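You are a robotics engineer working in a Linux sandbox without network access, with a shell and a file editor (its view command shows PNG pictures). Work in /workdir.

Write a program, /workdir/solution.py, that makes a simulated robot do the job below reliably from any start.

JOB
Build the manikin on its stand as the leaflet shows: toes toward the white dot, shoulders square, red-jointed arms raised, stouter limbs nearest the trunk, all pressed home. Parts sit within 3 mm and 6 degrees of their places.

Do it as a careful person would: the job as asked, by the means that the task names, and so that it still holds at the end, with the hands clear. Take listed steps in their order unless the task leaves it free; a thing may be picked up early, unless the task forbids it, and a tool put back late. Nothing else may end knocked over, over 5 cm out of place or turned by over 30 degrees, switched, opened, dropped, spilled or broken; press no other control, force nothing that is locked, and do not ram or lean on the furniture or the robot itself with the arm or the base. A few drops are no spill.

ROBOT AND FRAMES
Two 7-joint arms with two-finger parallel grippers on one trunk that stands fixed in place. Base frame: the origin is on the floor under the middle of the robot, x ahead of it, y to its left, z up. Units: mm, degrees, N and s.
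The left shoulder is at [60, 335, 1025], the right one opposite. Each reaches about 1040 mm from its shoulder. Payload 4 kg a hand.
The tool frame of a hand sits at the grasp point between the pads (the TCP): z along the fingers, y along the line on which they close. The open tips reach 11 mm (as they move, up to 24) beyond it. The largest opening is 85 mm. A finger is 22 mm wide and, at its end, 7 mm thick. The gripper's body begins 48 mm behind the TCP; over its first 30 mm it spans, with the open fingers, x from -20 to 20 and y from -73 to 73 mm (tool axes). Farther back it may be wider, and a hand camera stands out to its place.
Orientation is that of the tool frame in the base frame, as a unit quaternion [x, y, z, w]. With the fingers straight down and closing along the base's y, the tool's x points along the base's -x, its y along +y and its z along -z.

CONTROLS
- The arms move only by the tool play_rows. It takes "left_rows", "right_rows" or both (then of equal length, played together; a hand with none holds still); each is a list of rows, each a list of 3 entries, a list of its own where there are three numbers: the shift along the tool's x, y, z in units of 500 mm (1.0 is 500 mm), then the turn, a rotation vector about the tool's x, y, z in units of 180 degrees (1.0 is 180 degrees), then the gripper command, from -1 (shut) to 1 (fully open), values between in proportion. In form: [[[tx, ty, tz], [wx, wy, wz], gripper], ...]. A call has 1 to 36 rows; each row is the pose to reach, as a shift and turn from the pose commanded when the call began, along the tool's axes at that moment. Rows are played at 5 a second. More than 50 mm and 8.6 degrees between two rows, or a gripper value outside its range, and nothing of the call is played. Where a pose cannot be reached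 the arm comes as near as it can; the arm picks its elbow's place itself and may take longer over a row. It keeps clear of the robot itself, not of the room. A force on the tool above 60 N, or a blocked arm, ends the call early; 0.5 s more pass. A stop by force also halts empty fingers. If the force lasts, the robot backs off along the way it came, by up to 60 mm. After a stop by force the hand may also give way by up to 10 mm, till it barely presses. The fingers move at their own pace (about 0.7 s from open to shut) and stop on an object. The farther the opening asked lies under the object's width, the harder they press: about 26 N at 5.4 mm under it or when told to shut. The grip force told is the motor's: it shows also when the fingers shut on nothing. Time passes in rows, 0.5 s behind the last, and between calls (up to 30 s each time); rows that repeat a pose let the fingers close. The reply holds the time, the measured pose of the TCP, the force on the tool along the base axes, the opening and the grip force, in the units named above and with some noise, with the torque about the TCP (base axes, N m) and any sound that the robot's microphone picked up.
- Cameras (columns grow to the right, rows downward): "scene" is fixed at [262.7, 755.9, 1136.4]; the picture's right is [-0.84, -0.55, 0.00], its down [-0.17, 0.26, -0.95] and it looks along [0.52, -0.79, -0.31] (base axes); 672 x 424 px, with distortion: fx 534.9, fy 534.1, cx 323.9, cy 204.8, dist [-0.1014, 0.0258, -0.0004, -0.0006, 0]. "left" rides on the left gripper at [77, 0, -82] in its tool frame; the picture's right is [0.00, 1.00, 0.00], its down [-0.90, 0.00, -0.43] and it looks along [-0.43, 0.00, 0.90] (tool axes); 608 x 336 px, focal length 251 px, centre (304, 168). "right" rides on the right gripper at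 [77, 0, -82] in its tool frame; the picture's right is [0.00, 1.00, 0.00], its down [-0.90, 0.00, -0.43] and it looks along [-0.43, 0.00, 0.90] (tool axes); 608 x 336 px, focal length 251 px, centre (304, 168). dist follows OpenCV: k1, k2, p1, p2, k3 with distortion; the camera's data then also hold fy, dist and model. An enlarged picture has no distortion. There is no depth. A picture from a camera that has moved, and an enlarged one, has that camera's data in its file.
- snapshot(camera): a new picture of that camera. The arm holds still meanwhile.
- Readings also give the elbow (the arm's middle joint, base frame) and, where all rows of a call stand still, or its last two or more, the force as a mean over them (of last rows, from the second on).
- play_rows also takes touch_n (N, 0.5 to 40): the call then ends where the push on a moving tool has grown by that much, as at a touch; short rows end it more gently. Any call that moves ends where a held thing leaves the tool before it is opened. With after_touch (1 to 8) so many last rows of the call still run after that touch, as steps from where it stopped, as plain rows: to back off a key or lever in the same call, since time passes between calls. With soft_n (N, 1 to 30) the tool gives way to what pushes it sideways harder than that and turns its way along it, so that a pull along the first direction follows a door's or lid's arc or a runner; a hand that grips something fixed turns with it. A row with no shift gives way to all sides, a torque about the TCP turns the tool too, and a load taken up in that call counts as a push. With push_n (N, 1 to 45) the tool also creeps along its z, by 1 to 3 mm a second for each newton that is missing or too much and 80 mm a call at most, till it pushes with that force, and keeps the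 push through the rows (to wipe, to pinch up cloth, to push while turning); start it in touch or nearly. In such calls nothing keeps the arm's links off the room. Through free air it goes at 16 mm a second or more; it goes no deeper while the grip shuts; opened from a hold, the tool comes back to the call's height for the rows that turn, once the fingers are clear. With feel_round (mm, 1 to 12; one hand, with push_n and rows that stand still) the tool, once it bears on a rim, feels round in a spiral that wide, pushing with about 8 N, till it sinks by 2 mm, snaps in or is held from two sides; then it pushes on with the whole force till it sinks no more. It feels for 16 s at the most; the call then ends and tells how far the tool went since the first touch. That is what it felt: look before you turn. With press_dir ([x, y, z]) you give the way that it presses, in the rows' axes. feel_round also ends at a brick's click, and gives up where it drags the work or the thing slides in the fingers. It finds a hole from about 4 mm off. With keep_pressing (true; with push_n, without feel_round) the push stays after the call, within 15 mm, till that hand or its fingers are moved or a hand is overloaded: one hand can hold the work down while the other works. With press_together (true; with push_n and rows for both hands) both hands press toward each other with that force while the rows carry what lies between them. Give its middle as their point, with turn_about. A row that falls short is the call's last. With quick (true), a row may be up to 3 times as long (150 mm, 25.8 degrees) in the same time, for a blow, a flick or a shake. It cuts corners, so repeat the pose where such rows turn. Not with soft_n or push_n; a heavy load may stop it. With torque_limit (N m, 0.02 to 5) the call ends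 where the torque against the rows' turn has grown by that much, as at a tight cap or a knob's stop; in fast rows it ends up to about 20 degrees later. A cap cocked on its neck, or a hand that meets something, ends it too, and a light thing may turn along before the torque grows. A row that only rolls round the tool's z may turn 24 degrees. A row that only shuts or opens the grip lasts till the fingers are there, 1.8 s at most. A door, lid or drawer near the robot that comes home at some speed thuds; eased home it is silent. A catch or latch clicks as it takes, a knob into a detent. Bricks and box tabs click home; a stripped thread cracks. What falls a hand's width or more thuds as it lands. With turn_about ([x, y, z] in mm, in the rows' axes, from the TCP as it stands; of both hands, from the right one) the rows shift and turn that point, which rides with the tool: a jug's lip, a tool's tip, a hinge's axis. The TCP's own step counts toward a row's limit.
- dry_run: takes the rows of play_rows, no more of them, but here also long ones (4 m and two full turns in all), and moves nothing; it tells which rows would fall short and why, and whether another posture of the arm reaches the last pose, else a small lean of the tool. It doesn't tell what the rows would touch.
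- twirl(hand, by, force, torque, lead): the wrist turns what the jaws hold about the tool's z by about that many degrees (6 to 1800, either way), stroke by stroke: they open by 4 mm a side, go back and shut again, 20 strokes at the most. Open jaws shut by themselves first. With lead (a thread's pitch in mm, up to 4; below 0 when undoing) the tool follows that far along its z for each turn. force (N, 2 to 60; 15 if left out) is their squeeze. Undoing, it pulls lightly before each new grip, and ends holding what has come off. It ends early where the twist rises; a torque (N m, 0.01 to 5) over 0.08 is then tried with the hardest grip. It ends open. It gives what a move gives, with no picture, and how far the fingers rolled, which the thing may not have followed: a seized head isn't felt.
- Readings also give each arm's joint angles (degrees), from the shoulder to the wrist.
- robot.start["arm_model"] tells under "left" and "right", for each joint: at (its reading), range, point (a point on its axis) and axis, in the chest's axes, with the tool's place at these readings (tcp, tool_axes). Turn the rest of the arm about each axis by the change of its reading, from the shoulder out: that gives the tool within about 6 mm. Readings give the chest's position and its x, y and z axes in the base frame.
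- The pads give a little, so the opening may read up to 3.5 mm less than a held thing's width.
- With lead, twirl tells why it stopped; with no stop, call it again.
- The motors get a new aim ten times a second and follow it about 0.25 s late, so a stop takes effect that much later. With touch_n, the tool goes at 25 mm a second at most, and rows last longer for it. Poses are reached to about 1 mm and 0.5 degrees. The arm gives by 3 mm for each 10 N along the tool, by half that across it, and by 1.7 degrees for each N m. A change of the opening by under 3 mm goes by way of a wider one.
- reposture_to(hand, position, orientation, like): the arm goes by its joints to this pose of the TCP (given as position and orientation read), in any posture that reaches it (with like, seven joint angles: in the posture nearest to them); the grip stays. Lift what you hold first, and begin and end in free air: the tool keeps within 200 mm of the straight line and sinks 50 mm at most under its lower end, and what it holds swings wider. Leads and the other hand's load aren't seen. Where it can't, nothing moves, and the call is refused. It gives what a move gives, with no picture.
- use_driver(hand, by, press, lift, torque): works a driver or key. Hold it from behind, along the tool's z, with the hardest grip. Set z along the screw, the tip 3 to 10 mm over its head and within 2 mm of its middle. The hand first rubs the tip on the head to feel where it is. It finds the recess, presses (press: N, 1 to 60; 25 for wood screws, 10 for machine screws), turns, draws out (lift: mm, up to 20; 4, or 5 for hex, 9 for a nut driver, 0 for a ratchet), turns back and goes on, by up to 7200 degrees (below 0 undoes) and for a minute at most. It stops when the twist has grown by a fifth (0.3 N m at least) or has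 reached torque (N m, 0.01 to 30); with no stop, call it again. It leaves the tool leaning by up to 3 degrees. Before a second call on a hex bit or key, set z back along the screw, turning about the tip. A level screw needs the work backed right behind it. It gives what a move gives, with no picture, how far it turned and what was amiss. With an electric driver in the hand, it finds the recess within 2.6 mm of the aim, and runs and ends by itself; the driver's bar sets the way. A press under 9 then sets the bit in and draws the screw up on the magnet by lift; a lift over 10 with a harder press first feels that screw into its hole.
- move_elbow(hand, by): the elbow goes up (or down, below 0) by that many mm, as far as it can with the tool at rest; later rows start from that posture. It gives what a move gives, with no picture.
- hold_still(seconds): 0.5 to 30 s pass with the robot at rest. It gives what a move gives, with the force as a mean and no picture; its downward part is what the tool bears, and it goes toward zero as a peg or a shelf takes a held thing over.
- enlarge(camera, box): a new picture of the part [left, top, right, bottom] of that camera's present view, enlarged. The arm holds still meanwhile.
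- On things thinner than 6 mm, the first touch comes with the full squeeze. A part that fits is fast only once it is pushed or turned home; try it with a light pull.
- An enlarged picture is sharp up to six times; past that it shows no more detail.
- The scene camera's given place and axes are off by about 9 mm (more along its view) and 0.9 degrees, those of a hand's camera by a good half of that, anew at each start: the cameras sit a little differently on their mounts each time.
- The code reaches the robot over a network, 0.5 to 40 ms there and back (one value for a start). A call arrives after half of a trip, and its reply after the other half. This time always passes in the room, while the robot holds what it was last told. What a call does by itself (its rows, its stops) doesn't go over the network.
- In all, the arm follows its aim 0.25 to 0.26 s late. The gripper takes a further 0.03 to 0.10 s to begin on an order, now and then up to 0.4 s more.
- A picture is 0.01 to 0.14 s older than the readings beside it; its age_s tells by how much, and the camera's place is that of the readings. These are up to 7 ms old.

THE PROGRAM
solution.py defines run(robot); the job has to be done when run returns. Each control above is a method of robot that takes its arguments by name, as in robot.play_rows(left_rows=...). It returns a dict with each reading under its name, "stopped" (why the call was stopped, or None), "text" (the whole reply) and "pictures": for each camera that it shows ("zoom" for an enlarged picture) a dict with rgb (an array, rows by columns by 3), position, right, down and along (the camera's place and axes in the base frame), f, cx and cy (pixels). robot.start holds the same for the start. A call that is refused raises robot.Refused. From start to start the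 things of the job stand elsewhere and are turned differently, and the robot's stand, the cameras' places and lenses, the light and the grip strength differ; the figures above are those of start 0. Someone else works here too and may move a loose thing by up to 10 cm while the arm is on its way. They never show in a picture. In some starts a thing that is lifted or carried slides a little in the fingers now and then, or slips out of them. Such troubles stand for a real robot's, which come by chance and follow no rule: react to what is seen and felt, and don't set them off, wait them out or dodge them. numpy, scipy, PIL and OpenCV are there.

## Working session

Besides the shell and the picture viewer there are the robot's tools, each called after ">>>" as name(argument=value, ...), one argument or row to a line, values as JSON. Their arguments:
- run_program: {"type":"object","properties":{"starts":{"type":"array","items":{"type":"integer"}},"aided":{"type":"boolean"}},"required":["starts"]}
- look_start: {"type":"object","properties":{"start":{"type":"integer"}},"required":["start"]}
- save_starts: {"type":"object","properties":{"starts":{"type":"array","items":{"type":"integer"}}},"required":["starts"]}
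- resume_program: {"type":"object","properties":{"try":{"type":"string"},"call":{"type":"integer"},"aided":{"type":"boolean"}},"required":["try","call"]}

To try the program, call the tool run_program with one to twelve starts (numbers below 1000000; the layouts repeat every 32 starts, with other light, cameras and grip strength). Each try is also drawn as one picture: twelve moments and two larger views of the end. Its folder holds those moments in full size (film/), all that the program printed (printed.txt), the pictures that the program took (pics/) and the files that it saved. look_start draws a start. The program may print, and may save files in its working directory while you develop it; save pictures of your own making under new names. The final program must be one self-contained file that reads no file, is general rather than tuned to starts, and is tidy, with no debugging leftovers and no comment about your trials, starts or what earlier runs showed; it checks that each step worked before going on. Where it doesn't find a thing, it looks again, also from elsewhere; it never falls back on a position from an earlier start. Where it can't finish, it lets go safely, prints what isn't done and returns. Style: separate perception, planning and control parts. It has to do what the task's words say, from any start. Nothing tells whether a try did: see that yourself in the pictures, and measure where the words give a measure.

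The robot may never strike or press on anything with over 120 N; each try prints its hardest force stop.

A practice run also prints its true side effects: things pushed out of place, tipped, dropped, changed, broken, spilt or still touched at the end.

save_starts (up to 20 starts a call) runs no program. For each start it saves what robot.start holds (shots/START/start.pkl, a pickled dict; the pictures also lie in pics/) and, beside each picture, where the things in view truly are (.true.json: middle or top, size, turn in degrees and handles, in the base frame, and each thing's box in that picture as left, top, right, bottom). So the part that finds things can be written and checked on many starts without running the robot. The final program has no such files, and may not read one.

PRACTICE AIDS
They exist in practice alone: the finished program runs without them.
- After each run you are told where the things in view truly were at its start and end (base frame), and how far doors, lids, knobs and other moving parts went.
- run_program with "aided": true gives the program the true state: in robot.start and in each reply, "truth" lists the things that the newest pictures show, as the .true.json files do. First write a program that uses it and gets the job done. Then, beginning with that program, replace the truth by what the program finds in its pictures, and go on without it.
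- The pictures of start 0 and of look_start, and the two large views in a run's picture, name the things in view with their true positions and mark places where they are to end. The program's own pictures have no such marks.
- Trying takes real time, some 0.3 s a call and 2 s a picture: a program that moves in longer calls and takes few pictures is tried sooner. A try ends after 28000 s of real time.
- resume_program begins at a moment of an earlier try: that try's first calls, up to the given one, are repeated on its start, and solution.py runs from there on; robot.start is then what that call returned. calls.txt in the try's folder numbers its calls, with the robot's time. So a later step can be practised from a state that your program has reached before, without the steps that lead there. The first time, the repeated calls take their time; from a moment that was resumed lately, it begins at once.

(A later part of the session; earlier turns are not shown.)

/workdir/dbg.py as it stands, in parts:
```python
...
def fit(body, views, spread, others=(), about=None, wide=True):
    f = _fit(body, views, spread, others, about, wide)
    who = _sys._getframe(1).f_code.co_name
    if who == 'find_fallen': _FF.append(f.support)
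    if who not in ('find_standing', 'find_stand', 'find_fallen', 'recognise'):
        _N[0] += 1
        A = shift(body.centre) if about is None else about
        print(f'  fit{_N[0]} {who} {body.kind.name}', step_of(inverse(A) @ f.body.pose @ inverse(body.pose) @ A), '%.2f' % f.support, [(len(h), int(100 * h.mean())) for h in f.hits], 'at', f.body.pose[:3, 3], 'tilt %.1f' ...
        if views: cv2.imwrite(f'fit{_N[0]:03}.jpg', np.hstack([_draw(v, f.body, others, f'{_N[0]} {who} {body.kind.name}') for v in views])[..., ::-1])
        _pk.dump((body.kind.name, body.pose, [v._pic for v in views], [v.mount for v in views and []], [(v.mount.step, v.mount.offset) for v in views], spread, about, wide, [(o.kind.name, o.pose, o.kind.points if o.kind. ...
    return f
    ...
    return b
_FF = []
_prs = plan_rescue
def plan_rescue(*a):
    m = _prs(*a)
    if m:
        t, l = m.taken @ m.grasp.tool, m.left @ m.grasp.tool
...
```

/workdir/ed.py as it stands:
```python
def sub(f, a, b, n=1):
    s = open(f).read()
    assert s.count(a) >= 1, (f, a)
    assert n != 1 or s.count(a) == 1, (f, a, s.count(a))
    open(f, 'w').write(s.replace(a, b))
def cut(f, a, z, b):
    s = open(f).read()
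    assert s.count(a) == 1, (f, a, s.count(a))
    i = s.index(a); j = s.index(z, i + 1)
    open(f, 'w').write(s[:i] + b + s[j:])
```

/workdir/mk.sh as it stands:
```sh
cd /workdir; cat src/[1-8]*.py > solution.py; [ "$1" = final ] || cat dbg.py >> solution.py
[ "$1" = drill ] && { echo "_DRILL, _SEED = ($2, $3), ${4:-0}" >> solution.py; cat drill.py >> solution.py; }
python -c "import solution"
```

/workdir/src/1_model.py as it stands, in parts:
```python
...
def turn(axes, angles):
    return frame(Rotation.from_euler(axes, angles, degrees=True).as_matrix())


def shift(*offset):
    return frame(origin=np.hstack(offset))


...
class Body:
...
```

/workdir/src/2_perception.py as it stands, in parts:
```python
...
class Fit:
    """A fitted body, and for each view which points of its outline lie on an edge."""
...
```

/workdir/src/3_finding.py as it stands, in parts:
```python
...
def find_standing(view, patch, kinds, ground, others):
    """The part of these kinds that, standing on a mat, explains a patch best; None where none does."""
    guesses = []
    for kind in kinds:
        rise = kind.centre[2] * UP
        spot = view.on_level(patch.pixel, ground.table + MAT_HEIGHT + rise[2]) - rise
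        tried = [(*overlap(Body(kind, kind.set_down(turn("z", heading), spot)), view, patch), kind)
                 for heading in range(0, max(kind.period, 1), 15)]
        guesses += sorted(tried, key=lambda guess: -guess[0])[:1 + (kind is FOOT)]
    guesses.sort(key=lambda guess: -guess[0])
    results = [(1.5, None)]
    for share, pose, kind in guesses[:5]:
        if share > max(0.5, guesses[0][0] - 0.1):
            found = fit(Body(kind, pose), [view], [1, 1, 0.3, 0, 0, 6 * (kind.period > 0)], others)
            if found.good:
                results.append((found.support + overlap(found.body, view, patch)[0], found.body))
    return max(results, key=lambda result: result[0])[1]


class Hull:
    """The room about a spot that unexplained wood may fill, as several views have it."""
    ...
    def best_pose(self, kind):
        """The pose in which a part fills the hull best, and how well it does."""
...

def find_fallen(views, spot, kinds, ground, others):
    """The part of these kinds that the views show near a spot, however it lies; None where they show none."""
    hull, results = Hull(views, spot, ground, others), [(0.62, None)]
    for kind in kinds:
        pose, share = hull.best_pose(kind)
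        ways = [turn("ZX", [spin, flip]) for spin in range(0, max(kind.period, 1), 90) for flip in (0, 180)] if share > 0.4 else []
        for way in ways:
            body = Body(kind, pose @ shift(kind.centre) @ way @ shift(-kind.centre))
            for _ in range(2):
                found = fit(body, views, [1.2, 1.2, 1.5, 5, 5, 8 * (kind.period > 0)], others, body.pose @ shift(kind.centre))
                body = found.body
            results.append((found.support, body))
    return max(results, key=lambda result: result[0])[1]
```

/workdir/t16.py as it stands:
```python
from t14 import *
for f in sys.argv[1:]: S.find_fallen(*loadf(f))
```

View /workdir/v/a.png

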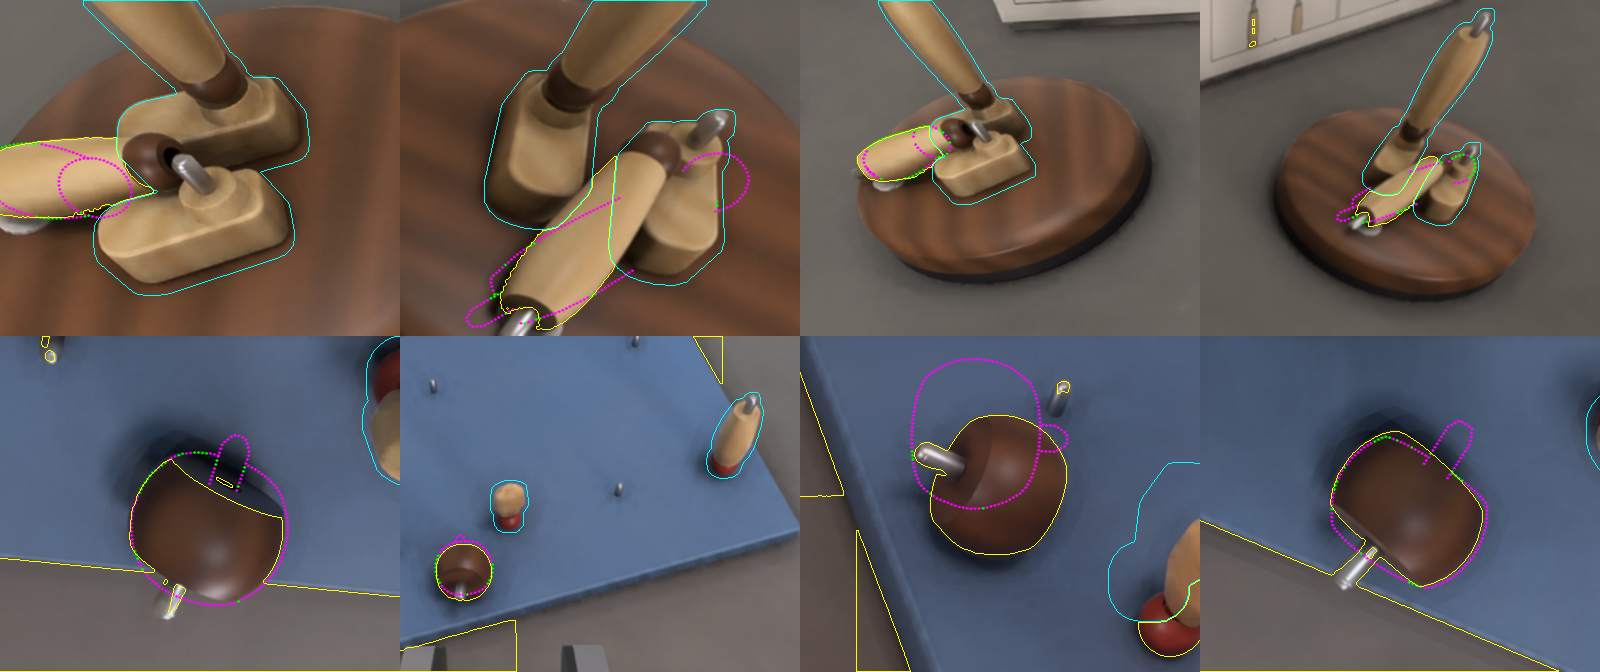

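```bash
cd /workdir && python - <<'EOF'
from ed import *
F = 'src/3_finding.py'
cut(F, "def find_fallen(", "    return max(results, key=lambda result: result[0])[1]\n", '''def tumble(body, views, others):
    """Fits a body that is free to shift and turn every way, over again while it gains."""
    best = Fit(body, [])
    for _ in range(4):
        about = best.body.pose @ shift(body.kind.centre)
        found = fit(best.body, views, [1.2, 1.2, 1.5, 5, 5, 8 * (body.kind.period > 0)], others, about)
        if found.support < best.support + 0.02:
            break
        best = found
    return best


def find_fallen(views, spot, kinds, ground, others):
    """The part of these kinds that the views show near a spot, however it lies; None where they show none."""
    hull, results = Hull(views, spot, ground, others), []
    for kind in kinds:
        pose, share = hull.best_pose(kind)
        ways = [turn("ZX", [spin, flip]) for spin in range(0, max(kind.period, 1), 90) for flip in (0, 180)] if share > 0.4 else []
        results += [tumble(Body(kind, pose @ shift(kind.centre) @ way @ shift(-kind.centre)), views, others) for way in ways]
    best = max(results, key=lambda found: found.support, default=Fit(None, []))
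    return best.body if best.good else None
@@''')
sub(F, "@@    return max(results, key=lambda result: result[0])[1]\n", "")
sub('dbg.py', "    if who == 'find_fallen': _FF.append(f.support)\n    if who not in ('find_standing', 'find_stand', 'find_fallen', 'recognise'):", "    if who not in ('find_standing', 'find_stand', 'tumble', 'recognise'):")
sub('dbg.py', "_FF = []\n", "_FF = []\n_tu = tumble\ndef tumble(*a):\n    f = _tu(*a); _FF.append(f.support); return f\n")
EOF
sh mk.sh; python t16.py v/f3.pkl v/f1.pkl v/f7.pkl; cat log.txt; tail -5 src/3_finding.py; sh mk.sh drill 0.25 0 1
```

```text
  FALLEN1 [772.  43. 767.] 4 ['shin'] [0.85 0.47] ('shin', array([765.3,  46.7, 767.7]), 'tilt 103', 'gap 0.4') cpu 12
  FALLEN2 [741. 336. 779.] 4 ['thigh'] [0.96 0.37] ('thigh', array([732.4, 345.1, 770.9]), 'tilt 21', 'gap -0.8') cpu 8
  FALLEN3 [ 953. -235.  745.] 2 ['hand'] [0.95 0.52 0.73 0.47] ('hand', array([ 945.1, -229.2,  744.5]), 'tilt 95', 'gap -0.1') cpu 8
        pose, share = hull.best_pose(kind)
        ways = [turn("ZX", [spin, flip]) for spin in range(0, max(kind.period, 1), 90) for flip in (0, 180)] if share > 0.4 else []
        results += [tumble(Body(kind, pose @ shift(kind.centre) @ way @ shift(-kind.centre)), views, others) for way in ways]
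    best = max(results, key=lambda found: found.support, default=Fit(None, []))
    return best.body if best.good else None
```

>>> run_program(
  starts=[2,3,4,5,6,7,8,9,10,11],
  aided=true,
)

```text
start 2: the program ran to its end; ended at 1980 s after 1996 calls; force stops 0; side effects: none; picture: runs/032_start2/film.png
truly, at the start (base frame, mm): manikin stand middle [736.0, -30.0, 753.0], turned -79.0 degrees; manikin hip block middle [752.0, 282.0, 764.0], turned -99.0 degrees; manikin foot middle [657.0, 247.0, 759.0], turned -99.0 degrees; manikin shin middle [737.0, 193.0, 775.0], turned -99.0 degrees; manikin thigh middle [766.0, 371.0, 779.0], turned -99.0 degrees; manikin foot middle [686.0, -188.0, 759.0], turned -89.0 degrees; manikin shin middle [773.0, -196.0, 775.0], turned -89.0 degrees; manikin thigh middle [778.0, -376.0, 779.0], turned -89.0 degrees; manikin waist ball middle [681.0, 344.0, 760.0], turned -99.0 degrees; manikin chest middle [776.0, -286.0, 772.0], turned -89.0 degrees; manikin head middle [697.0, -338.0, 767.0], turned -89.0 degrees; manikin upper arm middle [656.0, 196.0, 771.0], turned -99.0 degrees; manikin forearm middle [689.0, 394.0, 768.0], turned -99.0 degrees; manikin hand middle [673.0, 295.0, 762.0], turned -99.0 degrees; manikin upper arm middle [696.0, -288.0, 771.0], turned -89.0 degrees; manikin forearm middle [698.0, -388.0, 768.0], turned -89.0 degrees
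truly, at the end (base frame, mm): manikin stand middle [738.0, -38.0, 753.0], turned -73.0 degrees; manikin hip block middle [744.0, -37.0, 876.0], turned -74.0 degrees; manikin foot middle [741.0, -51.0, 769.0], turned -73.0 degrees; manikin shin middle [741.0, -25.0, 797.0], turned -153.0 degrees; manikin thigh middle [740.0, -25.0, 846.0], turned 142.0 degrees; manikin foot middle [734.0, -27.0, 769.0], turned -75.0 degrees; manikin shin middle [748.0, -49.0, 797.0], turned -63.0 degrees; manikin thigh middle [748.0, -49.0, 846.0], turned -52.0 degrees; manikin waist ball middle [744.0, -37.0, 894.0], turned -139.0 degrees; manikin chest middle [744.0, -37.0, 921.0], turned -73.0 degrees; manikin head middle [744.0, -37.0, 955.0], turned -52.0 degrees; manikin upper arm middle [737.0, -12.0, 954.0], turned 100.0 degrees; manikin hand middle [673.0, 295.0, 762.0], turned -99.0 degrees; manikin forearm middle [683.0, -154.0, 748.0], turned 27.0 degrees; manikin hand middle [694.0, -238.0, 762.0], turned -89.0 degrees; manikin parts board middle [712.0, 288.0, 748.0], turned -99.0 degrees
Looking again: the foot is not where it was.
DROP foot [733. -18. 773.]
Looking again: the foot was let fall.
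RESEAT foot 0.6 True
Looking again: the figure is not where it was.
DROP thigh [712.  70. 879.]
Looking again: the thigh was let fall.
DROP waist ball [746. -49. 900.]
Looking again: the waist ball was let fall.
RESEAT waist ball 0.0 True
DROP chest [ 777. -286.  793.]
Looking again: the chest was let fall.
Looking again: the fingers missed the chest.
DROP upper arm [731.  89. 994.]
Looking again: the upper arm was let fall.
DROP forearm [ 642.  -72. 1026.]
Looking again: the forearm was let fall.
Looking again: no forearm is to be seen.
Looking again: the forearm is not where it was.
Looking again: the forearm is not where it was.
Looking again: the forearm is not where it was.
Looking again: no forearm is to be seen.
Looking again: the forearm is not where it was.
Looking again: no forearm is to be seen.
Looking again: no forearm is to be seen.
Not done: one forearm is not mounted; one hand is not mounted; one hand is not mounted.

start 3: the program ran to its end; ended at 905 s after 771 calls; force stops 0; side effects: none; picture: runs/032_start3/film.png
truly, at the start (base frame, mm): manikin stand middle [738.0, -55.0, 753.0], turned -90.0 degrees; manikin hip block middle [760.0, 276.0, 764.0], turned -75.0 degrees; manikin foot middle [689.0, 205.0, 759.0], turned -75.0 degrees; manikin shin middle [783.0, 189.0, 775.0], turned -75.0 degrees; manikin thigh middle [737.0, 363.0, 779.0], turned -75.0 degrees; manikin foot middle [648.0, -203.0, 759.0], turned -82.0 degrees; manikin shin middle [736.0, -200.0, 775.0], turned -82.0 degrees; manikin thigh middle [762.0, -378.0, 779.0], turned -82.0 degrees; manikin waist ball middle [670.0, 304.0, 760.0], turned -75.0 degrees; manikin chest middle [749.0, -289.0, 772.0], turned -82.0 degrees; manikin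 head middle [677.0, -351.0, 767.0], turned -82.0 degrees; manikin upper arm middle [708.0, 158.0, 771.0], turned -75.0 degrees; manikin forearm middle [657.0, 352.0, 768.0], turned -75.0 degrees; manikin hand middle [683.0, 255.0, 762.0], turned -75.0 degrees; manikin upper arm middle [670.0, -301.0, 771.0], turned -82.0 degrees; manikin forearm middle [684.0, -400.0, 768.0], turned -82.0 degrees
truly, at the end (base frame, mm): manikin stand middle [738.0, -55.0, 753.0], turned -90.0 degrees; manikin hip block middle [744.0, -54.0, 876.0], turned -90.0 degrees; manikin foot middle [737.0, -42.0, 769.0], turned -90.0 degrees; manikin shin middle [744.0, -42.0, 797.0], turned -151.0 degrees; manikin thigh middle [744.0, -42.0, 846.0], turned 57.0 degrees; manikin foot middle [737.0, -67.0, 769.0], turned -89.0 degrees; manikin shin middle [744.0, -67.0, 797.0], turned -71.0 degrees; manikin thigh middle [744.0, -67.0, 846.0], turned -61.0 degrees; manikin waist ball middle [744.0, -54.0, 894.0], turned -116.0 degrees; manikin chest middle [744.0, -54.0, 921.0], turned -90.0 degrees; manikin head middle [744.0, -54.0, 955.0], turned -58.0 degrees; manikin upper arm middle [744.0, -28.0, 954.0], turned -155.0 degrees; manikin forearm middle [744.0, -28.0, 988.0], turned -128.0 degrees; manikin hand middle [744.0, -28.0, 1013.0], turned -92.0 degrees; manikin forearm middle [744.0, -81.0, 988.0], turned -52.0 degrees; manikin hand middle [744.0, -81.0, 1013.0], turned 92.0 degrees
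DROP thigh [727. 114. 869.]
Looking again: the thigh was let fall.
DROP upper arm [735.  -1. 962.]
Looking again: the upper arm was let fall.
The manikin is built.

start 4: the program ran to its end; ended at 1593 s after 1291 calls; force stops 0; side effects: none; picture: runs/032_start4/film.png
truly, at the start (base frame, mm): manikin stand middle [749.0, -56.0, 753.0], turned -82.0 degrees; manikin hip block middle [740.0, 273.0, 764.0], turned -80.0 degrees; manikin foot middle [663.0, 209.0, 759.0], turned -80.0 degrees; manikin shin middle [756.0, 184.0, 775.0], turned -80.0 degrees; manikin thigh middle [725.0, 362.0, 779.0], turned -80.0 degrees; manikin foot middle [689.0, -209.0, 759.0], turned -94.0 degrees; manikin shin middle [776.0, -225.0, 775.0], turned -94.0 degrees; manikin thigh middle [762.0, -405.0, 779.0], turned -94.0 degrees; manikin waist ball middle [653.0, 309.0, 760.0], turned -80.0 degrees; manikin chest middle [769.0, -315.0, 772.0], turned -94.0 degrees; manikin head middle [686.0, -359.0, 767.0], turned -94.0 degrees; manikin upper arm middle [679.0, 161.0, 771.0], turned -80.0 degrees; manikin forearm middle [644.0, 358.0, 768.0], turned -80.0 degrees; manikin hand middle [661.0, 259.0, 762.0], turned -80.0 degrees; manikin upper arm middle [689.0, -309.0, 771.0], turned -94.0 degrees; manikin forearm middle [682.0, -409.0, 768.0], turned -94.0 degrees
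truly, at the end (base frame, mm): manikin stand middle [749.0, -56.0, 753.0], turned -82.0 degrees; manikin hip block middle [740.0, 273.0, 764.0], turned -80.0 degrees; manikin foot middle [657.0, -67.0, 750.0], turned -92.0 degrees; manikin shin middle [756.0, 184.0, 775.0], turned -80.0 degrees; manikin thigh middle [725.0, 362.0, 779.0], turned -80.0 degrees; manikin foot middle [750.0, -69.0, 769.0], turned -82.0 degrees; manikin shin middle [776.0, -225.0, 775.0], turned -94.0 degrees; manikin thigh middle [762.0, -405.0, 779.0], turned -94.0 degrees; manikin waist ball middle [653.0, 309.0, 760.0], turned -80.0 degrees; manikin chest middle [769.0, -315.0, 772.0], turned -94.0 degrees; manikin head middle [686.0, -359.0, 767.0], turned -94.0 degrees; manikin upper arm middle [679.0, 161.0, 771.0], turned -80.0 degrees; manikin forearm middle [644.0, 358.0, 768.0], turned -80.0 degrees; manikin hand middle [662.0, 259.0, 762.0], turned -80.0 degrees; manikin upper arm middle [689.0, -309.0, 771.0], turned -94.0 degrees; manikin forearm middle [682.0, -409.0, 768.0], turned -94.0 degrees
DROP foot [637. -59. 805.]
Looking again: the foot was let fall.
DROP foot [749. -67. 774.]
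Looking again: the foot was let fall.
RESEAT foot -1.7 True
Looking again: no foot is to be seen.
Looking again: no foot is to be seen.
Looking again: no foot is to be seen.
Looking again: no foot is to be seen.
Looking again: no foot is to be seen.
Looking again: no foot is to be seen.
Looking again: no foot is to be seen.
Looking again: no foot is to be seen.
Looking again: no foot is to be seen.
Not done: one foot is not mounted; one shin is not mounted; one shin is not mounted; one thigh is not mounted; one thigh is not mounted; one hip block is not mounted; one waist ball is not mounted; one chest is not mounted; one head is not mounted; one upper arm is not mounted; one upper arm is not mounted; one forearm is not mounted; one forearm is not mounted; one hand is not mounted; one hand is not mounted.

start 5: the program ran to its end; ended at 1539 s after 1402 calls; force stops 0; side effects: none; picture: runs/032_start5/film.png
truly, at the start (base frame, mm): manikin stand middle [752.0, -4.0, 753.0], turned -69.0 degrees; manikin hip block middle [776.0, 267.0, 764.0], turned -92.0 degrees; manikin foot middle [688.0, 220.0, 759.0], turned -92.0 degrees; manikin shin middle [773.0, 177.0, 775.0], turned -92.0 degrees; manikin thigh middle [780.0, 357.0, 779.0], turned -92.0 degrees; manikin foot middle [672.0, -213.0, 759.0], turned -86.0 degrees; manikin shin middle [759.0, -218.0, 775.0], turned -86.0 degrees; manikin thigh middle [771.0, -397.0, 779.0], turned -86.0 degrees; manikin waist ball middle [698.0, 320.0, 760.0], turned -92.0 degrees; manikin chest middle [765.0, -307.0, 772.0], turned -86.0 degrees; manikin head middle [689.0, -363.0, 767.0], turned -86.0 degrees; manikin upper arm middle [693.0, 170.0, 771.0], turned -92.0 degrees; manikin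 forearm middle [700.0, 370.0, 768.0], turned -92.0 degrees; manikin hand middle [696.0, 270.0, 762.0], turned -92.0 degrees; manikin upper arm middle [685.0, -313.0, 771.0], turned -86.0 degrees; manikin forearm middle [692.0, -413.0, 768.0], turned -86.0 degrees
truly, at the end (base frame, mm): manikin stand middle [752.0, -4.0, 753.0], turned -69.0 degrees; manikin hip block middle [776.0, 267.0, 764.0], turned -92.0 degrees; manikin foot middle [631.0, 107.0, 750.0], turned -91.0 degrees; manikin shin middle [773.0, 177.0, 775.0], turned -92.0 degrees; manikin thigh middle [780.0, 357.0, 779.0], turned -92.0 degrees; manikin foot middle [756.0, -16.0, 769.0], turned -69.0 degrees; manikin shin middle [759.0, -218.0, 775.0], turned -86.0 degrees; manikin thigh middle [771.0, -397.0, 779.0], turned -86.0 degrees; manikin waist ball middle [698.0, 320.0, 760.0], turned -92.0 degrees; manikin chest middle [765.0, -307.0, 772.0], turned -86.0 degrees; manikin head middle [689.0, -363.0, 767.0], turned -86.0 degrees; manikin upper arm middle [693.0, 170.0, 771.0], turned -92.0 degrees; manikin forearm middle [700.0, 370.0, 768.0], turned -92.0 degrees; manikin upper arm middle [685.0, -313.0, 771.0], turned -86.0 degrees; manikin forearm middle [692.0, -412.0, 768.0], turned -86.0 degrees; manikin hand middle [682.0, -263.0, 762.0], turned -86.0 degrees
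DROP foot [720.  -1. 779.]
Looking again: the foot was let fall.
DROP foot [653. -53. 808.]
Looking again: the foot was let fall.
Looking again: the foot was laid out for a better grasp.
Looking again: no foot is to be seen.
Looking again: no foot is to be seen.
Looking again: no foot is to be seen.
Looking again: no foot is to be seen.
Looking again: no foot is to be seen.
Looking again: no foot is to be seen.
Looking again: no foot is to be seen.
Looking again: no foot is to be seen.
Not done: one foot is not mounted; one shin is not mounted; one shin is not mounted; one thigh is not mounted; one thigh is not mounted; one hip block is not mounted; one waist ball is not mounted; one chest is not mounted; one head is not mounted; one upper arm is not mounted; one upper arm is not mounted; one forearm is not mounted; one forearm is not mounted; one hand is not mounted; one hand is not mounted.

start 6: the program ran to its end; ended at 1348 s after 1370 calls; force stops 0; side effects: none; picture: runs/032_start6/film.png
truly, at the start (base frame, mm): manikin stand middle [753.0, 32.0, 753.0], turned -76.0 degrees; manikin hip block middle [757.0, 285.0, 764.0], turned -76.0 degrees; manikin foot middle [684.0, 216.0, 759.0], turned -76.0 degrees; manikin shin middle [778.0, 198.0, 775.0], turned -76.0 degrees; manikin thigh middle [735.0, 373.0, 779.0], turned -76.0 degrees; manikin foot middle [675.0, -207.0, 759.0], turned -87.0 degrees; manikin shin middle [763.0, -212.0, 775.0], turned -87.0 degrees; manikin thigh middle [773.0, -392.0, 779.0], turned -87.0 degrees; manikin waist ball middle [667.0, 314.0, 760.0], turned -76.0 degrees; manikin chest middle [768.0, -302.0, 772.0], turned -87.0 degrees; manikin head middle [691.0, -357.0, 767.0], turned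 -87.0 degrees; manikin upper arm middle [703.0, 169.0, 771.0], turned -76.0 degrees; manikin forearm middle [655.0, 363.0, 768.0], turned -76.0 degrees; manikin hand middle [679.0, 266.0, 762.0], turned -76.0 degrees; manikin upper arm middle [688.0, -307.0, 771.0], turned -87.0 degrees; manikin forearm middle [693.0, -406.0, 768.0], turned -87.0 degrees
truly, at the end (base frame, mm): manikin stand middle [754.0, 32.0, 753.0], turned -77.0 degrees; manikin hip block middle [759.0, 33.0, 876.0], turned -76.0 degrees; manikin foot middle [750.0, 43.0, 769.0], turned -76.0 degrees; manikin shin middle [757.0, 45.0, 797.0], turned -133.0 degrees; manikin thigh middle [756.0, 45.0, 846.0], turned -142.0 degrees; manikin foot middle [755.0, 19.0, 769.0], turned -76.0 degrees; manikin shin middle [762.0, 21.0, 797.0], turned -65.0 degrees; manikin thigh middle [762.0, 21.0, 846.0], turned -63.0 degrees; manikin waist ball middle [577.0, 149.0, 749.0], turned -139.0 degrees; manikin chest middle [768.0, -302.0, 772.0], turned -87.0 degrees; manikin head middle [691.0, -357.0, 767.0], turned -87.0 degrees; manikin upper arm middle [703.0, 169.0, 771.0], turned -76.0 degrees; manikin forearm middle [655.0, 363.0, 768.0], turned -76.0 degrees; manikin hand middle [679.0, 266.0, 762.0], turned -76.0 degrees; manikin upper arm middle [688.0, -307.0, 771.0], turned -87.0 degrees; manikin forearm middle [693.0, -406.0, 768.0], turned -87.0 degrees
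DROP shin [ 763. -213.  796.]
Looking again: the shin was let fall.
DROP shin [742.   1. 804.]
Looking again: the shin was let fall.
DROP waist ball [760.  33. 903.]
Looking again: the waist ball was let fall.
Looking again: no waist ball is to be seen.
Looking again: no waist ball is to be seen.
Looking again: no waist ball is to be seen.
Looking again: no waist ball is to be seen.
Looking again: no waist ball is to be seen.
Looking again: no waist ball is to be seen.
Looking again: no waist ball is to be seen.
Looking again: no waist ball is to be seen.
Not done: one waist ball is not mounted; one chest is not mounted; one head is not mounted; one upper arm is not mounted; one upper arm is not mounted; one forearm is not mounted; one forearm is not mounted; one hand is not mounted; one hand is not mounted.

start 7: the program ran to its end; ended at 2129 s after 1759 calls; force stops 0; side effects: none; picture: runs/032_start7/film.png
truly, at the start (base frame, mm): manikin stand middle [752.0, 17.0, 753.0], turned -109.0 degrees; manikin hip block middle [748.0, 278.0, 764.0], turned -95.0 degrees; manikin foot middle [657.0, 235.0, 759.0], turned -95.0 degrees; manikin shin middle [740.0, 188.0, 775.0], turned -95.0 degrees; manikin thigh middle [756.0, 367.0, 779.0], turned -95.0 degrees; manikin foot middle [676.0, -192.0, 759.0], turned -90.0 degrees; manikin shin middle [764.0, -201.0, 775.0], turned -90.0 degrees; manikin thigh middle [764.0, -381.0, 779.0], turned -90.0 degrees; manikin waist ball middle [672.0, 334.0, 760.0], turned -95.0 degrees; manikin chest middle [764.0, -291.0, 772.0], turned -90.0 degrees; manikin head middle [684.0, -341.0, 767.0], turned -90.0 degrees; manikin upper arm middle [659.0, 185.0, 771.0], turned -95.0 degrees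; manikin forearm middle [677.0, 384.0, 768.0], turned -95.0 degrees; manikin hand middle [668.0, 285.0, 762.0], turned -95.0 degrees; manikin upper arm middle [684.0, -291.0, 771.0], turned -90.0 degrees; manikin forearm middle [684.0, -391.0, 768.0], turned -90.0 degrees
truly, at the end (base frame, mm): manikin stand middle [752.0, 17.0, 753.0], turned -109.0 degrees; manikin hip block middle [757.0, 16.0, 876.0], turned -109.0 degrees; manikin foot middle [755.0, 30.0, 769.0], turned -109.0 degrees; manikin shin middle [761.0, 27.0, 797.0], turned -103.0 degrees; manikin thigh middle [761.0, 27.0, 846.0], turned -114.0 degrees; manikin foot middle [747.0, 6.0, 769.0], turned -109.0 degrees; manikin shin middle [753.0, 4.0, 797.0], turned -40.0 degrees; manikin thigh middle [753.0, 4.0, 846.0], turned -29.0 degrees; manikin waist ball middle [615.0, 128.0, 751.0], turned -15.0 degrees; manikin chest middle [764.0, -291.0, 772.0], turned -90.0 degrees; manikin head middle [684.0, -341.0, 767.0], turned -90.0 degrees; manikin upper arm middle [654.0, 200.0, 771.0], turned -104.0 degrees; manikin forearm middle [678.0, 389.0, 768.0], turned -95.0 degrees; manikin hand middle [669.0, 290.0, 762.0], turned -95.0 degrees; manikin upper arm middle [684.0, -291.0, 771.0], turned -90.0 degrees; manikin forearm middle [684.0, -391.0, 768.0], turned -90.0 degrees
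DROP shin [754.   6. 791.]
Looking again: the shin was let fall.
RESEAT shin 0.0 True
DROP hip block [733.  27. 890.]
Looking again: the hip block was let fall.
DROP waist ball [757.  14. 903.]
Looking again: the waist ball was let fall.
Looking again: the left arm was stopped in row 1 (left hand): the force on the tool changed by as much as was asked; the commanded pose now lies on the row's line, as far along as the tool got.
Looking again: the left arm was stopped in row 3 (left hand): the force on the tool changed by as much as was asked; the commanded pose now lies on the row's line, as far along as the tool got.
Looking again: the right arm was stopped in row 3 (right hand): the force on the tool changed by as much as was asked; the commanded pose now lies on the row's line, as far along as the tool got.
Looking again: the waist ball was laid out for a better grasp.
Looking again: no waist ball is to be seen.
Looking again: no waist ball is to be seen.
Looking again: no waist ball is to be seen.
Looking again: no waist ball is to be seen.
Not done: one waist ball is not mounted; one chest is not mounted; one head is not mounted; one upper arm is not mounted; one upper arm is not mounted; one forearm is not mounted; one forearm is not mounted; one hand is not mounted; one hand is not mounted.

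start 8: the program ran to its end; ended at 1270 s after 1337 calls; force stops 0; side effects: none; picture: runs/032_start8/film.png
truly, at the start (base frame, mm): manikin stand middle [743.0, -2.0, 753.0], turned -89.0 degrees; manikin hip block middle [740.0, 281.0, 764.0], turned -78.0 degrees; manikin foot middle [665.0, 214.0, 759.0], turned -78.0 degrees; manikin shin middle [759.0, 193.0, 775.0], turned -78.0 degrees; manikin thigh middle [722.0, 369.0, 779.0], turned -78.0 degrees; manikin foot middle [660.0, -211.0, 759.0], turned -92.0 degrees; manikin shin middle [747.0, -224.0, 775.0], turned -92.0 degrees; manikin thigh middle [742.0, -404.0, 779.0], turned -92.0 degrees; manikin waist ball middle [652.0, 314.0, 760.0], turned -78.0 degrees; manikin chest middle [744.0, -314.0, 772.0], turned -92.0 degrees; manikin head middle [663.0, -361.0, 767.0], turned -92.0 degrees; manikin upper arm middle [683.0, 167.0, 771.0], turned -78.0 degrees; manikin forearm middle [641.0, 363.0, 768.0], turned -78.0 degrees; manikin hand middle [662.0, 265.0, 762.0], turned -78.0 degrees; manikin upper arm middle [664.0, -311.0, 771.0], turned -92.0 degrees; manikin forearm middle [661.0, -411.0, 768.0], turned -92.0 degrees
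truly, at the end (base frame, mm): manikin stand middle [743.0, -2.0, 753.0], turned -89.0 degrees; manikin hip block middle [749.0, -2.0, 876.0], turned -89.0 degrees; manikin foot middle [741.0, 10.0, 769.0], turned -88.0 degrees; manikin shin middle [749.0, 11.0, 797.0], turned -147.0 degrees; manikin thigh middle [749.0, 11.0, 846.0], turned -157.0 degrees; manikin foot middle [742.0, -14.0, 769.0], turned -90.0 degrees; manikin shin middle [749.0, -14.0, 797.0], turned -81.0 degrees; manikin thigh middle [749.0, -14.0, 846.0], turned -61.0 degrees; manikin waist ball middle [749.0, -2.0, 894.0], turned -145.0 degrees; manikin chest middle [749.0, -2.0, 921.0], turned -89.0 degrees; manikin head middle [749.0, -2.0, 954.0], turned -54.0 degrees; manikin upper arm middle [749.0, 24.0, 954.0], turned -102.0 degrees; manikin forearm middle [641.0, 363.0, 768.0], turned -78.0 degrees; manikin hand middle [662.0, 265.0, 762.0], turned -78.0 degrees; manikin upper arm middle [686.0, -239.0, 771.0], turned -45.0 degrees; manikin forearm middle [661.0, -411.0, 768.0], turned -92.0 degrees
DROP chest [ 687. -145.  885.]
Looking again: the chest was let fall.
DROP upper arm [ 696. -205.  910.]
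Looking again: the upper arm was let fall.
Looking again: no upper arm is to be seen.
Looking again: no upper arm is to be seen.
Looking again: no upper arm is to be seen.
Looking again: no upper arm is to be seen.
Looking again: no upper arm is to be seen.
Looking again: no upper arm is to be seen.
Looking again: no upper arm is to be seen.
Looking again: no upper arm is to be seen.
Not done: one upper arm is not mounted; one forearm is not mounted; one forearm is not mounted; one hand is not mounted; one hand is not mounted.

start 9: the program ran to its end; ended at 1688 s after 1466 calls; force stops 0; side effects: mk chest on the floor; picture: runs/032_start9/film.png
truly, at the start (base frame, mm): manikin stand middle [764.0, 11.0, 753.0], turned -122.0 degrees; manikin hip block middle [767.0, 282.0, 764.0], turned -93.0 degrees; manikin foot middle [678.0, 236.0, 759.0], turned -93.0 degrees; manikin shin middle [763.0, 192.0, 775.0], turned -93.0 degrees; manikin thigh middle [771.0, 372.0, 779.0], turned -93.0 degrees; manikin foot middle [649.0, -212.0, 759.0], turned -78.0 degrees; manikin shin middle [736.0, -204.0, 775.0], turned -78.0 degrees; manikin thigh middle [774.0, -380.0, 779.0], turned -78.0 degrees; manikin waist ball middle [690.0, 336.0, 760.0], turned -93.0 degrees; manikin chest middle [755.0, -292.0, 772.0], turned -78.0 degrees; manikin head middle [687.0, -358.0, 767.0], turned -78.0 degrees; manikin upper arm middle [683.0, 186.0, 771.0], turned -93.0 degrees; manikin forearm middle [692.0, 386.0, 768.0], turned -93.0 degrees; manikin hand middle [688.0, 286.0, 762.0], turned -93.0 degrees; manikin upper arm middle [677.0, -309.0, 771.0], turned -78.0 degrees; manikin forearm middle [697.0, -406.0, 768.0], turned -78.0 degrees
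truly, at the end (base frame, mm): manikin stand middle [764.0, 11.0, 753.0], turned -122.0 degrees; manikin hip block middle [769.0, 7.0, 876.0], turned -122.0 degrees; manikin foot middle [757.0, 1.0, 769.0], turned -122.0 degrees; manikin shin middle [776.0, 18.0, 797.0], turned -104.0 degrees; manikin thigh middle [776.0, 18.0, 846.0], turned -114.0 degrees; manikin foot middle [770.0, 22.0, 769.0], turned -122.0 degrees; manikin shin middle [763.0, -3.0, 797.0], turned -40.0 degrees; manikin thigh middle [763.0, -3.0, 846.0], turned -20.0 degrees; manikin waist ball middle [769.0, 7.0, 894.0], turned -114.0 degrees; manikin head middle [687.0, -358.0, 767.0], turned -78.0 degrees; manikin upper arm middle [683.0, 186.0, 771.0], turned -93.0 degrees; manikin forearm middle [692.0, 386.0, 768.0], turned -93.0 degrees; manikin hand middle [687.0, 286.0, 762.0], turned -93.0 degrees; manikin upper arm middle [677.0, -309.0, 771.0], turned -78.0 degrees; manikin forearm middle [697.0, -406.0, 768.0], turned -78.0 degrees; manikin hand middle [666.0, -260.0, 762.0], turned -78.0 degrees
DROP foot [662.  56. 808.]
Looking again: the foot was let fall.
DROP hip block [744.  21. 892.]
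Looking again: the hip block was let fall.
DROP chest [667.  49. 960.]
Looking again: the chest was let fall.
Looking again: no chest is to be seen.
Looking again: no chest is to be seen.
Looking again: no chest is to be seen.
Looking again: no chest is to be seen.
Looking again: no chest is to be seen.
Looking again: no chest is to be seen.
Looking again: no chest is to be seen.
Looking again: no chest is to be seen.
Not done: one chest is not mounted; one head is not mounted; one upper arm is not mounted; one upper arm is not mounted; one forearm is not mounted; one forearm is not mounted; one hand is not mounted; one hand is not mounted.

start 10: the program ran to its end; ended at 1216 s after 1109 calls; force stops 0; side effects: none; picture: runs/032_start10/film.png
truly, at the start (base frame, mm): manikin stand middle [743.0, -10.0, 753.0], turned -101.0 degrees; manikin hip block middle [776.0, 271.0, 764.0], turned -91.0 degrees; manikin foot middle [688.0, 222.0, 759.0], turned -91.0 degrees; manikin shin middle [775.0, 181.0, 775.0], turned -91.0 degrees; manikin thigh middle [777.0, 361.0, 779.0], turned -91.0 degrees; manikin foot middle [657.0, -190.0, 759.0], turned -86.0 degrees; manikin shin middle [745.0, -194.0, 775.0], turned -86.0 degrees; manikin thigh middle [757.0, -374.0, 779.0], turned -86.0 degrees; manikin waist ball middle [697.0, 322.0, 760.0], turned -91.0 degrees; manikin chest middle [751.0, -284.0, 772.0], turned -86.0 degrees; manikin head middle [674.0, -339.0, 767.0], turned -86.0 degrees; manikin upper arm middle [695.0, 172.0, 771.0], turned -91.0 degrees; manikin forearm middle [697.0, 372.0, 768.0], turned -91.0 degrees; manikin hand middle [696.0, 272.0, 762.0], turned -91.0 degrees; manikin upper arm middle [671.0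, -290.0, 771.0], turned -86.0 degrees; manikin forearm middle [678.0, -389.0, 768.0], turned -86.0 degrees
truly, at the end (base frame, mm): manikin stand middle [743.0, -10.0, 753.0], turned -101.0 degrees; manikin hip block middle [776.0, 271.0, 764.0], turned -91.0 degrees; manikin foot middle [651.0, 68.0, 750.0], turned -94.0 degrees; manikin shin middle [775.0, 181.0, 775.0], turned -91.0 degrees; manikin thigh middle [777.0, 361.0, 779.0], turned -91.0 degrees; manikin foot middle [740.0, -22.0, 769.0], turned -101.0 degrees; manikin shin middle [745.0, -194.0, 775.0], turned -86.0 degrees; manikin thigh middle [757.0, -374.0, 779.0], turned -86.0 degrees; manikin waist ball middle [697.0, 322.0, 760.0], turned -91.0 degrees; manikin chest middle [751.0, -284.0, 772.0], turned -86.0 degrees; manikin head middle [674.0, -339.0, 767.0], turned -86.0 degrees; manikin upper arm middle [695.0, 172.0, 771.0], turned -91.0 degrees; manikin forearm middle [697.0, 372.0, 768.0], turned -91.0 degrees; manikin hand middle [696.0, 272.0, 762.0], turned -91.0 degrees; manikin upper arm middle [671.0, -290.0, 771.0], turned -86.0 degrees; manikin forearm middle [678.0, -389.0, 768.0], turned -86.0 degrees
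Looking again: the foot slipped out of the fingers.
Looking again: no foot is to be seen.
Looking again: no foot is to be seen.
Looking again: no foot is to be seen.
Looking again: no foot is to be seen.
Looking again: no foot is to be seen.
Looking again: no foot is to be seen.
Looking again: no foot is to be seen.
Looking again: no foot is to be seen.
Not done: one foot is not mounted; one shin is not mounted; one shin is not mounted; one thigh is not mounted; one thigh is not mounted; one hip block is not mounted; one waist ball is not mounted; one chest is not mounted; one head is not mounted; one upper arm is not mounted; one upper arm is not mounted; one forearm is not mounted; one forearm is not mounted; one hand is not mounted; one hand is not mounted.

start 11: the program ran to its end; ended at 1548 s after 1710 calls; force stops 0; side effects: none; picture: runs/032_start11/film.png
truly, at the start (base frame, mm): manikin stand middle [743.0, 11.0, 753.0], turned -73.0 degrees; manikin hip block middle [763.0, 288.0, 764.0], turned -87.0 degrees; manikin foot middle [678.0, 235.0, 759.0], turned -87.0 degrees; manikin shin middle [767.0, 199.0, 775.0], turned -87.0 degrees; manikin thigh middle [759.0, 378.0, 779.0], turned -87.0 degrees; manikin foot middle [674.0, -207.0, 759.0], turned -87.0 degrees; manikin shin middle [761.0, -212.0, 775.0], turned -87.0 degrees; manikin thigh middle [771.0, -392.0, 779.0], turned -87.0 degrees; manikin waist ball middle [681.0, 335.0, 760.0], turned -87.0 degrees; manikin chest middle [766.0, -302.0, 772.0], turned -87.0 degrees; manikin head middle [689.0, -356.0, 767.0], turned -87.0 degrees; manikin upper arm middle [687.0, 185.0, 771.0], turned -87.0 degrees; manikin forearm middle [678.0, 385.0, 768.0],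 turned -87.0 degrees; manikin hand middle [683.0, 285.0, 762.0], turned -87.0 degrees; manikin upper arm middle [686.0, -306.0, 771.0], turned -87.0 degrees; manikin forearm middle [692.0, -406.0, 768.0], turned -87.0 degrees
truly, at the end (base frame, mm): manikin stand middle [743.0, 11.0, 753.0], turned -72.0 degrees; manikin hip block middle [748.0, 13.0, 876.0], turned -73.0 degrees; manikin foot middle [738.0, 23.0, 769.0], turned -73.0 degrees; manikin shin middle [745.0, 25.0, 797.0], turned -140.0 degrees; manikin thigh middle [745.0, 25.0, 846.0], turned -150.0 degrees; manikin foot middle [746.0, -1.0, 769.0], turned -73.0 degrees; manikin shin middle [752.0, 1.0, 797.0], turned -81.0 degrees; manikin thigh middle [752.0, 1.0, 846.0], turned -59.0 degrees; manikin waist ball middle [667.0, 237.0, 760.0], turned -102.0 degrees; manikin chest middle [766.0, -302.0, 772.0], turned -87.0 degrees; manikin head middle [689.0, -356.0, 767.0], turned -87.0 degrees; manikin upper arm middle [687.0, 185.0, 771.0], turned -87.0 degrees; manikin forearm middle [678.0, 385.0, 768.0], turned -87.0 degrees; manikin hand middle [683.0, 285.0, 762.0], turned -87.0 degrees; manikin upper arm middle [686.0, -306.0, 771.0], turned -87.0 degrees; manikin forearm middle [692.0, -406.0, 768.0], turned -87.0 degrees
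DROP shin [753.   1. 803.]
Looking again: the shin was let fall.
RESEAT shin 0.0 True
RESEAT hip block 0.4 True
DROP waist ball [672. 169. 882.]
Looking again: the waist ball was let fall.
Looking again: no waist ball is to be seen.
Looking again: no waist ball is to be seen.
Looking again: no waist ball is to be seen.
Looking again: no waist ball is to be seen.
Looking again: no waist ball is to be seen.
Looking again: no waist ball is to be seen.
Looking again: no waist ball is to be seen.
Looking again: no waist ball is to be seen.
Not done: one waist ball is not mounted; one chest is not mounted; one head is not mounted; one upper arm is not mounted; one upper arm is not mounted; one forearm is not mounted; one forearm is not mounted; one hand is not mounted; one hand is not mounted.
```

```bash
cd /workdir; for s in 10 4 5 8 11 6 7 2; do echo == $s; grep -E "FALLEN|  id |SURVEY" runs/032_start$s/log.txt | tail -12 | cut -c1-220; done
```

```text
== 10
  id [643.  58. 754.] None
  id [647.  82. 754.] ('foot', array([647.,  80., 755.]))
  id [656.  73. 754.] None
  id [967. -82. 754.] None
  id [ 559. -354.  754.] None
  FALLEN52 [967. -82. 754.] 5 ['foot'] [] None cpu 1
  id [653.  76. 754.] ('foot', array([653.,  75., 755.]))
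  id [560. 127. 754.] None
  id [ 560. -130.  754.] None
  id [653.  56. 754.] ('foot', array([653.,  58., 755.]))
  id [ 948. -239.  754.] None
  SURVEY wanted {'foot': 1} lying []
== 4
  id [650. -57. 755.] None
  id [650. -72. 755.] None
  id [654. -79. 755.] ('foot', array([655., -78., 755.]))
  id [558. 372. 755.] None
  id [654. -71. 755.] None
  FALLEN59 [987. -48. 755.] 5 ['foot'] [0.23 0.39 0.38 0.27 0.23 0.39 0.33 0.3 ] None cpu 44
  FALLEN60 [992. -74. 755.] 5 ['foot'] [0.24 0.29 0.4  0.32 0.26 0.28 0.29 0.32] None cpu 36
  id [555. 133. 755.] None
  id [660. -55. 755.] ('foot', array([660., -56., 755.]))
  id [660. -73. 755.] ('foot', array([660., -72., 755.]))
  id [ 560. -125.  755.] None
  SURVEY wanted {'foot': 1} lying []
== 5
  FALLEN87 [953.  89. 754.] 6 ['foot'] [] None cpu 1
  FALLEN88 [983. -58. 754.] 2 ['foot'] [0.37 0.41 0.44 0.26 0.39 0.4  0.29 0.28] None cpu 19
  FALLEN89 [1004.  -84.  754.] 2 ['foot'] [0.35 0.32 0.32 0.31 0.35 0.31 0.29 0.43] None cpu 20
  id [560. 126. 754.] None
  id [950.  85. 754.] None
  id [968. 185. 754.] None
  id [634. 113. 754.] ('foot', array([634., 112., 754.]))
  id [964. 216. 754.] None
  id [ 559. -126.  754.] None
  FALLEN90 [964. 216. 754.] 4 ['foot'] [] None cpu 0
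  FALLEN91 [968. 185. 754.] 5 ['foot'] [] None cpu 1
  SURVEY wanted {'foot': 1} lying []
== 8
  id [ 696. -234.  754.] ('upper arm', array([ 686., -238.,  767.]))
  id [ 698. -239.  754.] ('upper arm', array([ 686., -238.,  767.]))
  id [556. -46. 754.] None
  id [ 691. -227.  754.] ('upper arm', array([ 686., -239.,  767.]))
  id [ 556. -306.  754.] None
  id [557. 366. 754.] None
  id [ 692. -239.  754.] ('upper arm', array([ 686., -238.,  767.]))
  id [ 558. -344.  754.] None
  FALLEN210 [995.  80. 754.] 3 ['upper arm'] [] None cpu 1
  id [557. 137. 754.] None
  id [ 563. -129.  754.] None
  SURVEY wanted {'upper arm': 1} lying []
== 11
  FALLEN178 [987. -35. 755.] 3 ['waist ball'] [0.38 0.33] None cpu 5
  FALLEN179 [996. -70. 755.] 3 ['waist ball'] [0.28 0.23] None cpu 6
  id [941. 103. 755.] None
  id [959. 205. 755.] None
  id [559. 129. 755.] None
  id [1007.  178.  755.] None
  id [954. 236. 755.] None
  id [ 560. -128.  755.] None
  FALLEN180 [954. 236. 755.] 5 ['waist ball'] [] None cpu 1
  FALLEN181 [959. 205. 755.] 5 ['waist ball'] [] None cpu 1
  FALLEN182 [1007.  178.  755.] 4 ['waist ball'] [] None cpu 1
  SURVEY wanted {'waist ball': 1} lying []
== 6
  id [576. 147. 755.] None
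  id [556. -46. 755.] None
  id [578. 149. 755.] None
  id [975.  36. 755.] None
  id [976.  48. 755.] None
  id [ 560. -354.  755.] None
  FALLEN160 [ 964. -113.  755.] 4 ['waist ball'] [0.44 0.46] None cpu 9
  FALLEN161 [975.  36. 755.] 3 ['waist ball'] [] None cpu 1
  id [570. 138. 755.] None
  id [570. 138. 755.] None
  id [ 562. -131.  755.] None
  SURVEY wanted {'waist ball': 1} lying []
== 7
  FALLEN201 [970. 134. 755.] 4 ['waist ball', 'upper arm', 'forearm'] [0.44 0.4 ] None cpu 8
  FALLEN202 [994.  -9. 755.] 3 ['waist ball', 'upper arm', 'forearm'] [0.44 0.35 0.54 0.32 0.36 0.31] None cpu 18
  FALLEN203 [1004.  -41.  755.] 3 ['waist ball', 'upper arm', 'forearm'] [0.24 0.41 0.48 0.32 0.33 0.29] None cpu 21
  id [560. 126. 755.] None
  id [619. 133. 755.] ('waist ball', array([619., 133., 756.]))
  id [654. 193. 755.] None
  id [996. 239. 755.] None
  id [998. 270. 755.] None
  id [ 562. -128.  755.] None
  FALLEN204 [996. 239. 755.] 5 ['waist ball', 'upper arm', 'forearm'] [] None cpu 1
  FALLEN205 [998. 270. 755.] 5 ['waist ball', 'upper arm', 'forearm'] [] None cpu 1
  SURVEY wanted {'waist ball': 1, 'upper arm': 1, 'forearm': 1} lying [('hand', array([962., 136., 760.]), 99)]
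== 2
  id [ 678. -160.  754.] None
  id [983.  -8. 754.] None
  id [559. 369. 754.] None
  id [983.   3. 754.] None
  id [ 679. -153.  754.] None
  id [ 556. -374.  754.] None
  FALLEN331 [ 956. -158.  754.] 4 ['forearm'] [0.54 0.61] None cpu 11
  FALLEN332 [983.  -8. 754.] 2 ['forearm'] [0.56 0.57] None cpu 5
  id [561. 127. 754.] None
  id [ 560. -128.  754.] None
  id [ 683. -155.  754.] None
  SURVEY wanted {'forearm': 1} lying []
```

```bash
cd /workdir && for s in 10 4 5 8 11 6 7 2 9; do echo == $s; grep -E "FALLEN" runs/032_start$s/log.txt | awk '{ split($0,a,/[][]/); split(a[2],b," "); if (b[1]+0<900) print }' | tail -5 | cut -c1-200; done; ls runs/032_start10/fallen* | head -3
```

```text
== 10
== 4
== 5
  FALLEN9 [674. -30. 754.] 3 [] [] None cpu 0
  FALLEN15 [677. -30. 754.] 3 ['foot'] [0.35 0.41 0.47 0.39 0.33 0.37 0.42 0.5 ] None cpu 27
  FALLEN16 [668. -54. 754.] 3 ['foot'] [0.36 0.42 0.7  0.56 0.35 0.41 0.58 0.51] ('foot', array([667.1, -48.9, 746.2]), 'tilt 7', 'gap -0.5') cpu 31
  FALLEN17 [668. -54. 754.] 3 ['foot'] [0.89 0.86 0.44 0.47 0.55 0.88 0.4  0.56] ('foot', array([681.9, -39.1, 746. ]), 'tilt 89', 'gap -0.3') cpu 30
  FALLEN18 [668. -54. 754.] 3 [] [] None cpu 0
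== 8
  FALLEN2 [ 760. -314.  754.] 3 ['chest'] [0.96 0.43 0.11 0.14] ('chest', array([ 744.5, -313.1,  768.1]), 'tilt 0', 'gap 0.2') cpu 12
  FALLEN3 [ 760. -314.  754.] 3 [] [] None cpu 0
  FALLEN74 [ 724. -212.  754.] 3 ['chest'] [0.96 0.39 0.12 0.12] ('chest', array([ 710.5, -218.6,  768.1]), 'tilt 0', 'gap 0.2') cpu 10
  FALLEN75 [ 724. -212.  754.] 3 [] [] None cpu 0
== 11
== 6
  FALLEN31 [770. -41. 755.] 3 ['shin'] [0.95 0.56] ('shin', array([741.7,  -0.1, 780.3]), 'tilt 0', 'gap 0.1') cpu 7
  FALLEN32 [770. -41. 755.] 3 [] [] None cpu 0
== 7
  FALLEN106 [659.  19. 755.] 3 [] [] None cpu 0
  FALLEN118 [659.  19. 755.] 3 ['waist ball', 'upper arm', 'forearm'] [0.95 0.99 0.29 0.25 0.32 0.32] ('waist ball', array([662.8,  29.8, 746.8]), 'tilt 166', 'gap -8.0') cpu 20
  FALLEN119 [659.  19. 755.] 3 ['upper arm', 'forearm'] [] None cpu 1
  FALLEN136 [659.  19. 755.] 3 ['waist ball', 'upper arm', 'forearm', 'hand'] [0.95 1.   0.22 0.16 0.29 0.32 0.29 0.39 0.29 0.33] ('waist ball', array([662.9,  29.9, 746.7]), 'tilt 174', 'gap -8.3') c
  FALLEN137 [659.  19. 755.] 3 ['upper arm', 'forearm', 'hand'] [] None cpu 1
== 2
  FALLEN68 [718.  56. 754.] 3 ['thigh'] [0.93 0.35] ('thigh', array([708.4,  68.2, 762.3]), 'tilt 0', 'gap 0.1') cpu 5
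  FALLEN69 [718.  56. 754.] 3 [] [] None cpu 0
  FALLEN160 [731. 133. 754.] 3 ['upper arm'] [0.71 0.97] ('upper arm', array([738. , 127.6, 746.6]), 'tilt 94', 'gap 0.2') cpu 5
  FALLEN161 [731. 133. 754.] 3 [] [] None cpu 0
== 9
  FALLEN7 [664.  57. 754.] 3 ['foot'] [0.77 0.9  0.29 0.21 0.94 0.86 0.94 0.31] ('foot', array([670. ,  48. , 746.6]), 'tilt 0', 'gap 0.6') cpu 26
  FALLEN8 [664.  57. 754.] 3 [] [] None cpu 0
  FALLEN62 [780.  -7. 754.] 3 ['hip block'] [0.98 0.77 0.52 0.26] ('hip block', array([755.1,  21.9, 779.2]), 'tilt 14', 'gap 8.1') cpu 15
  FALLEN63 [780.  -7. 754.] 3 [] [] None cpu 0
runs/032_start10/fallen016.jpg
runs/032_start10/fallen016.pkl
runs/032_start10/fallen017.jpg
```

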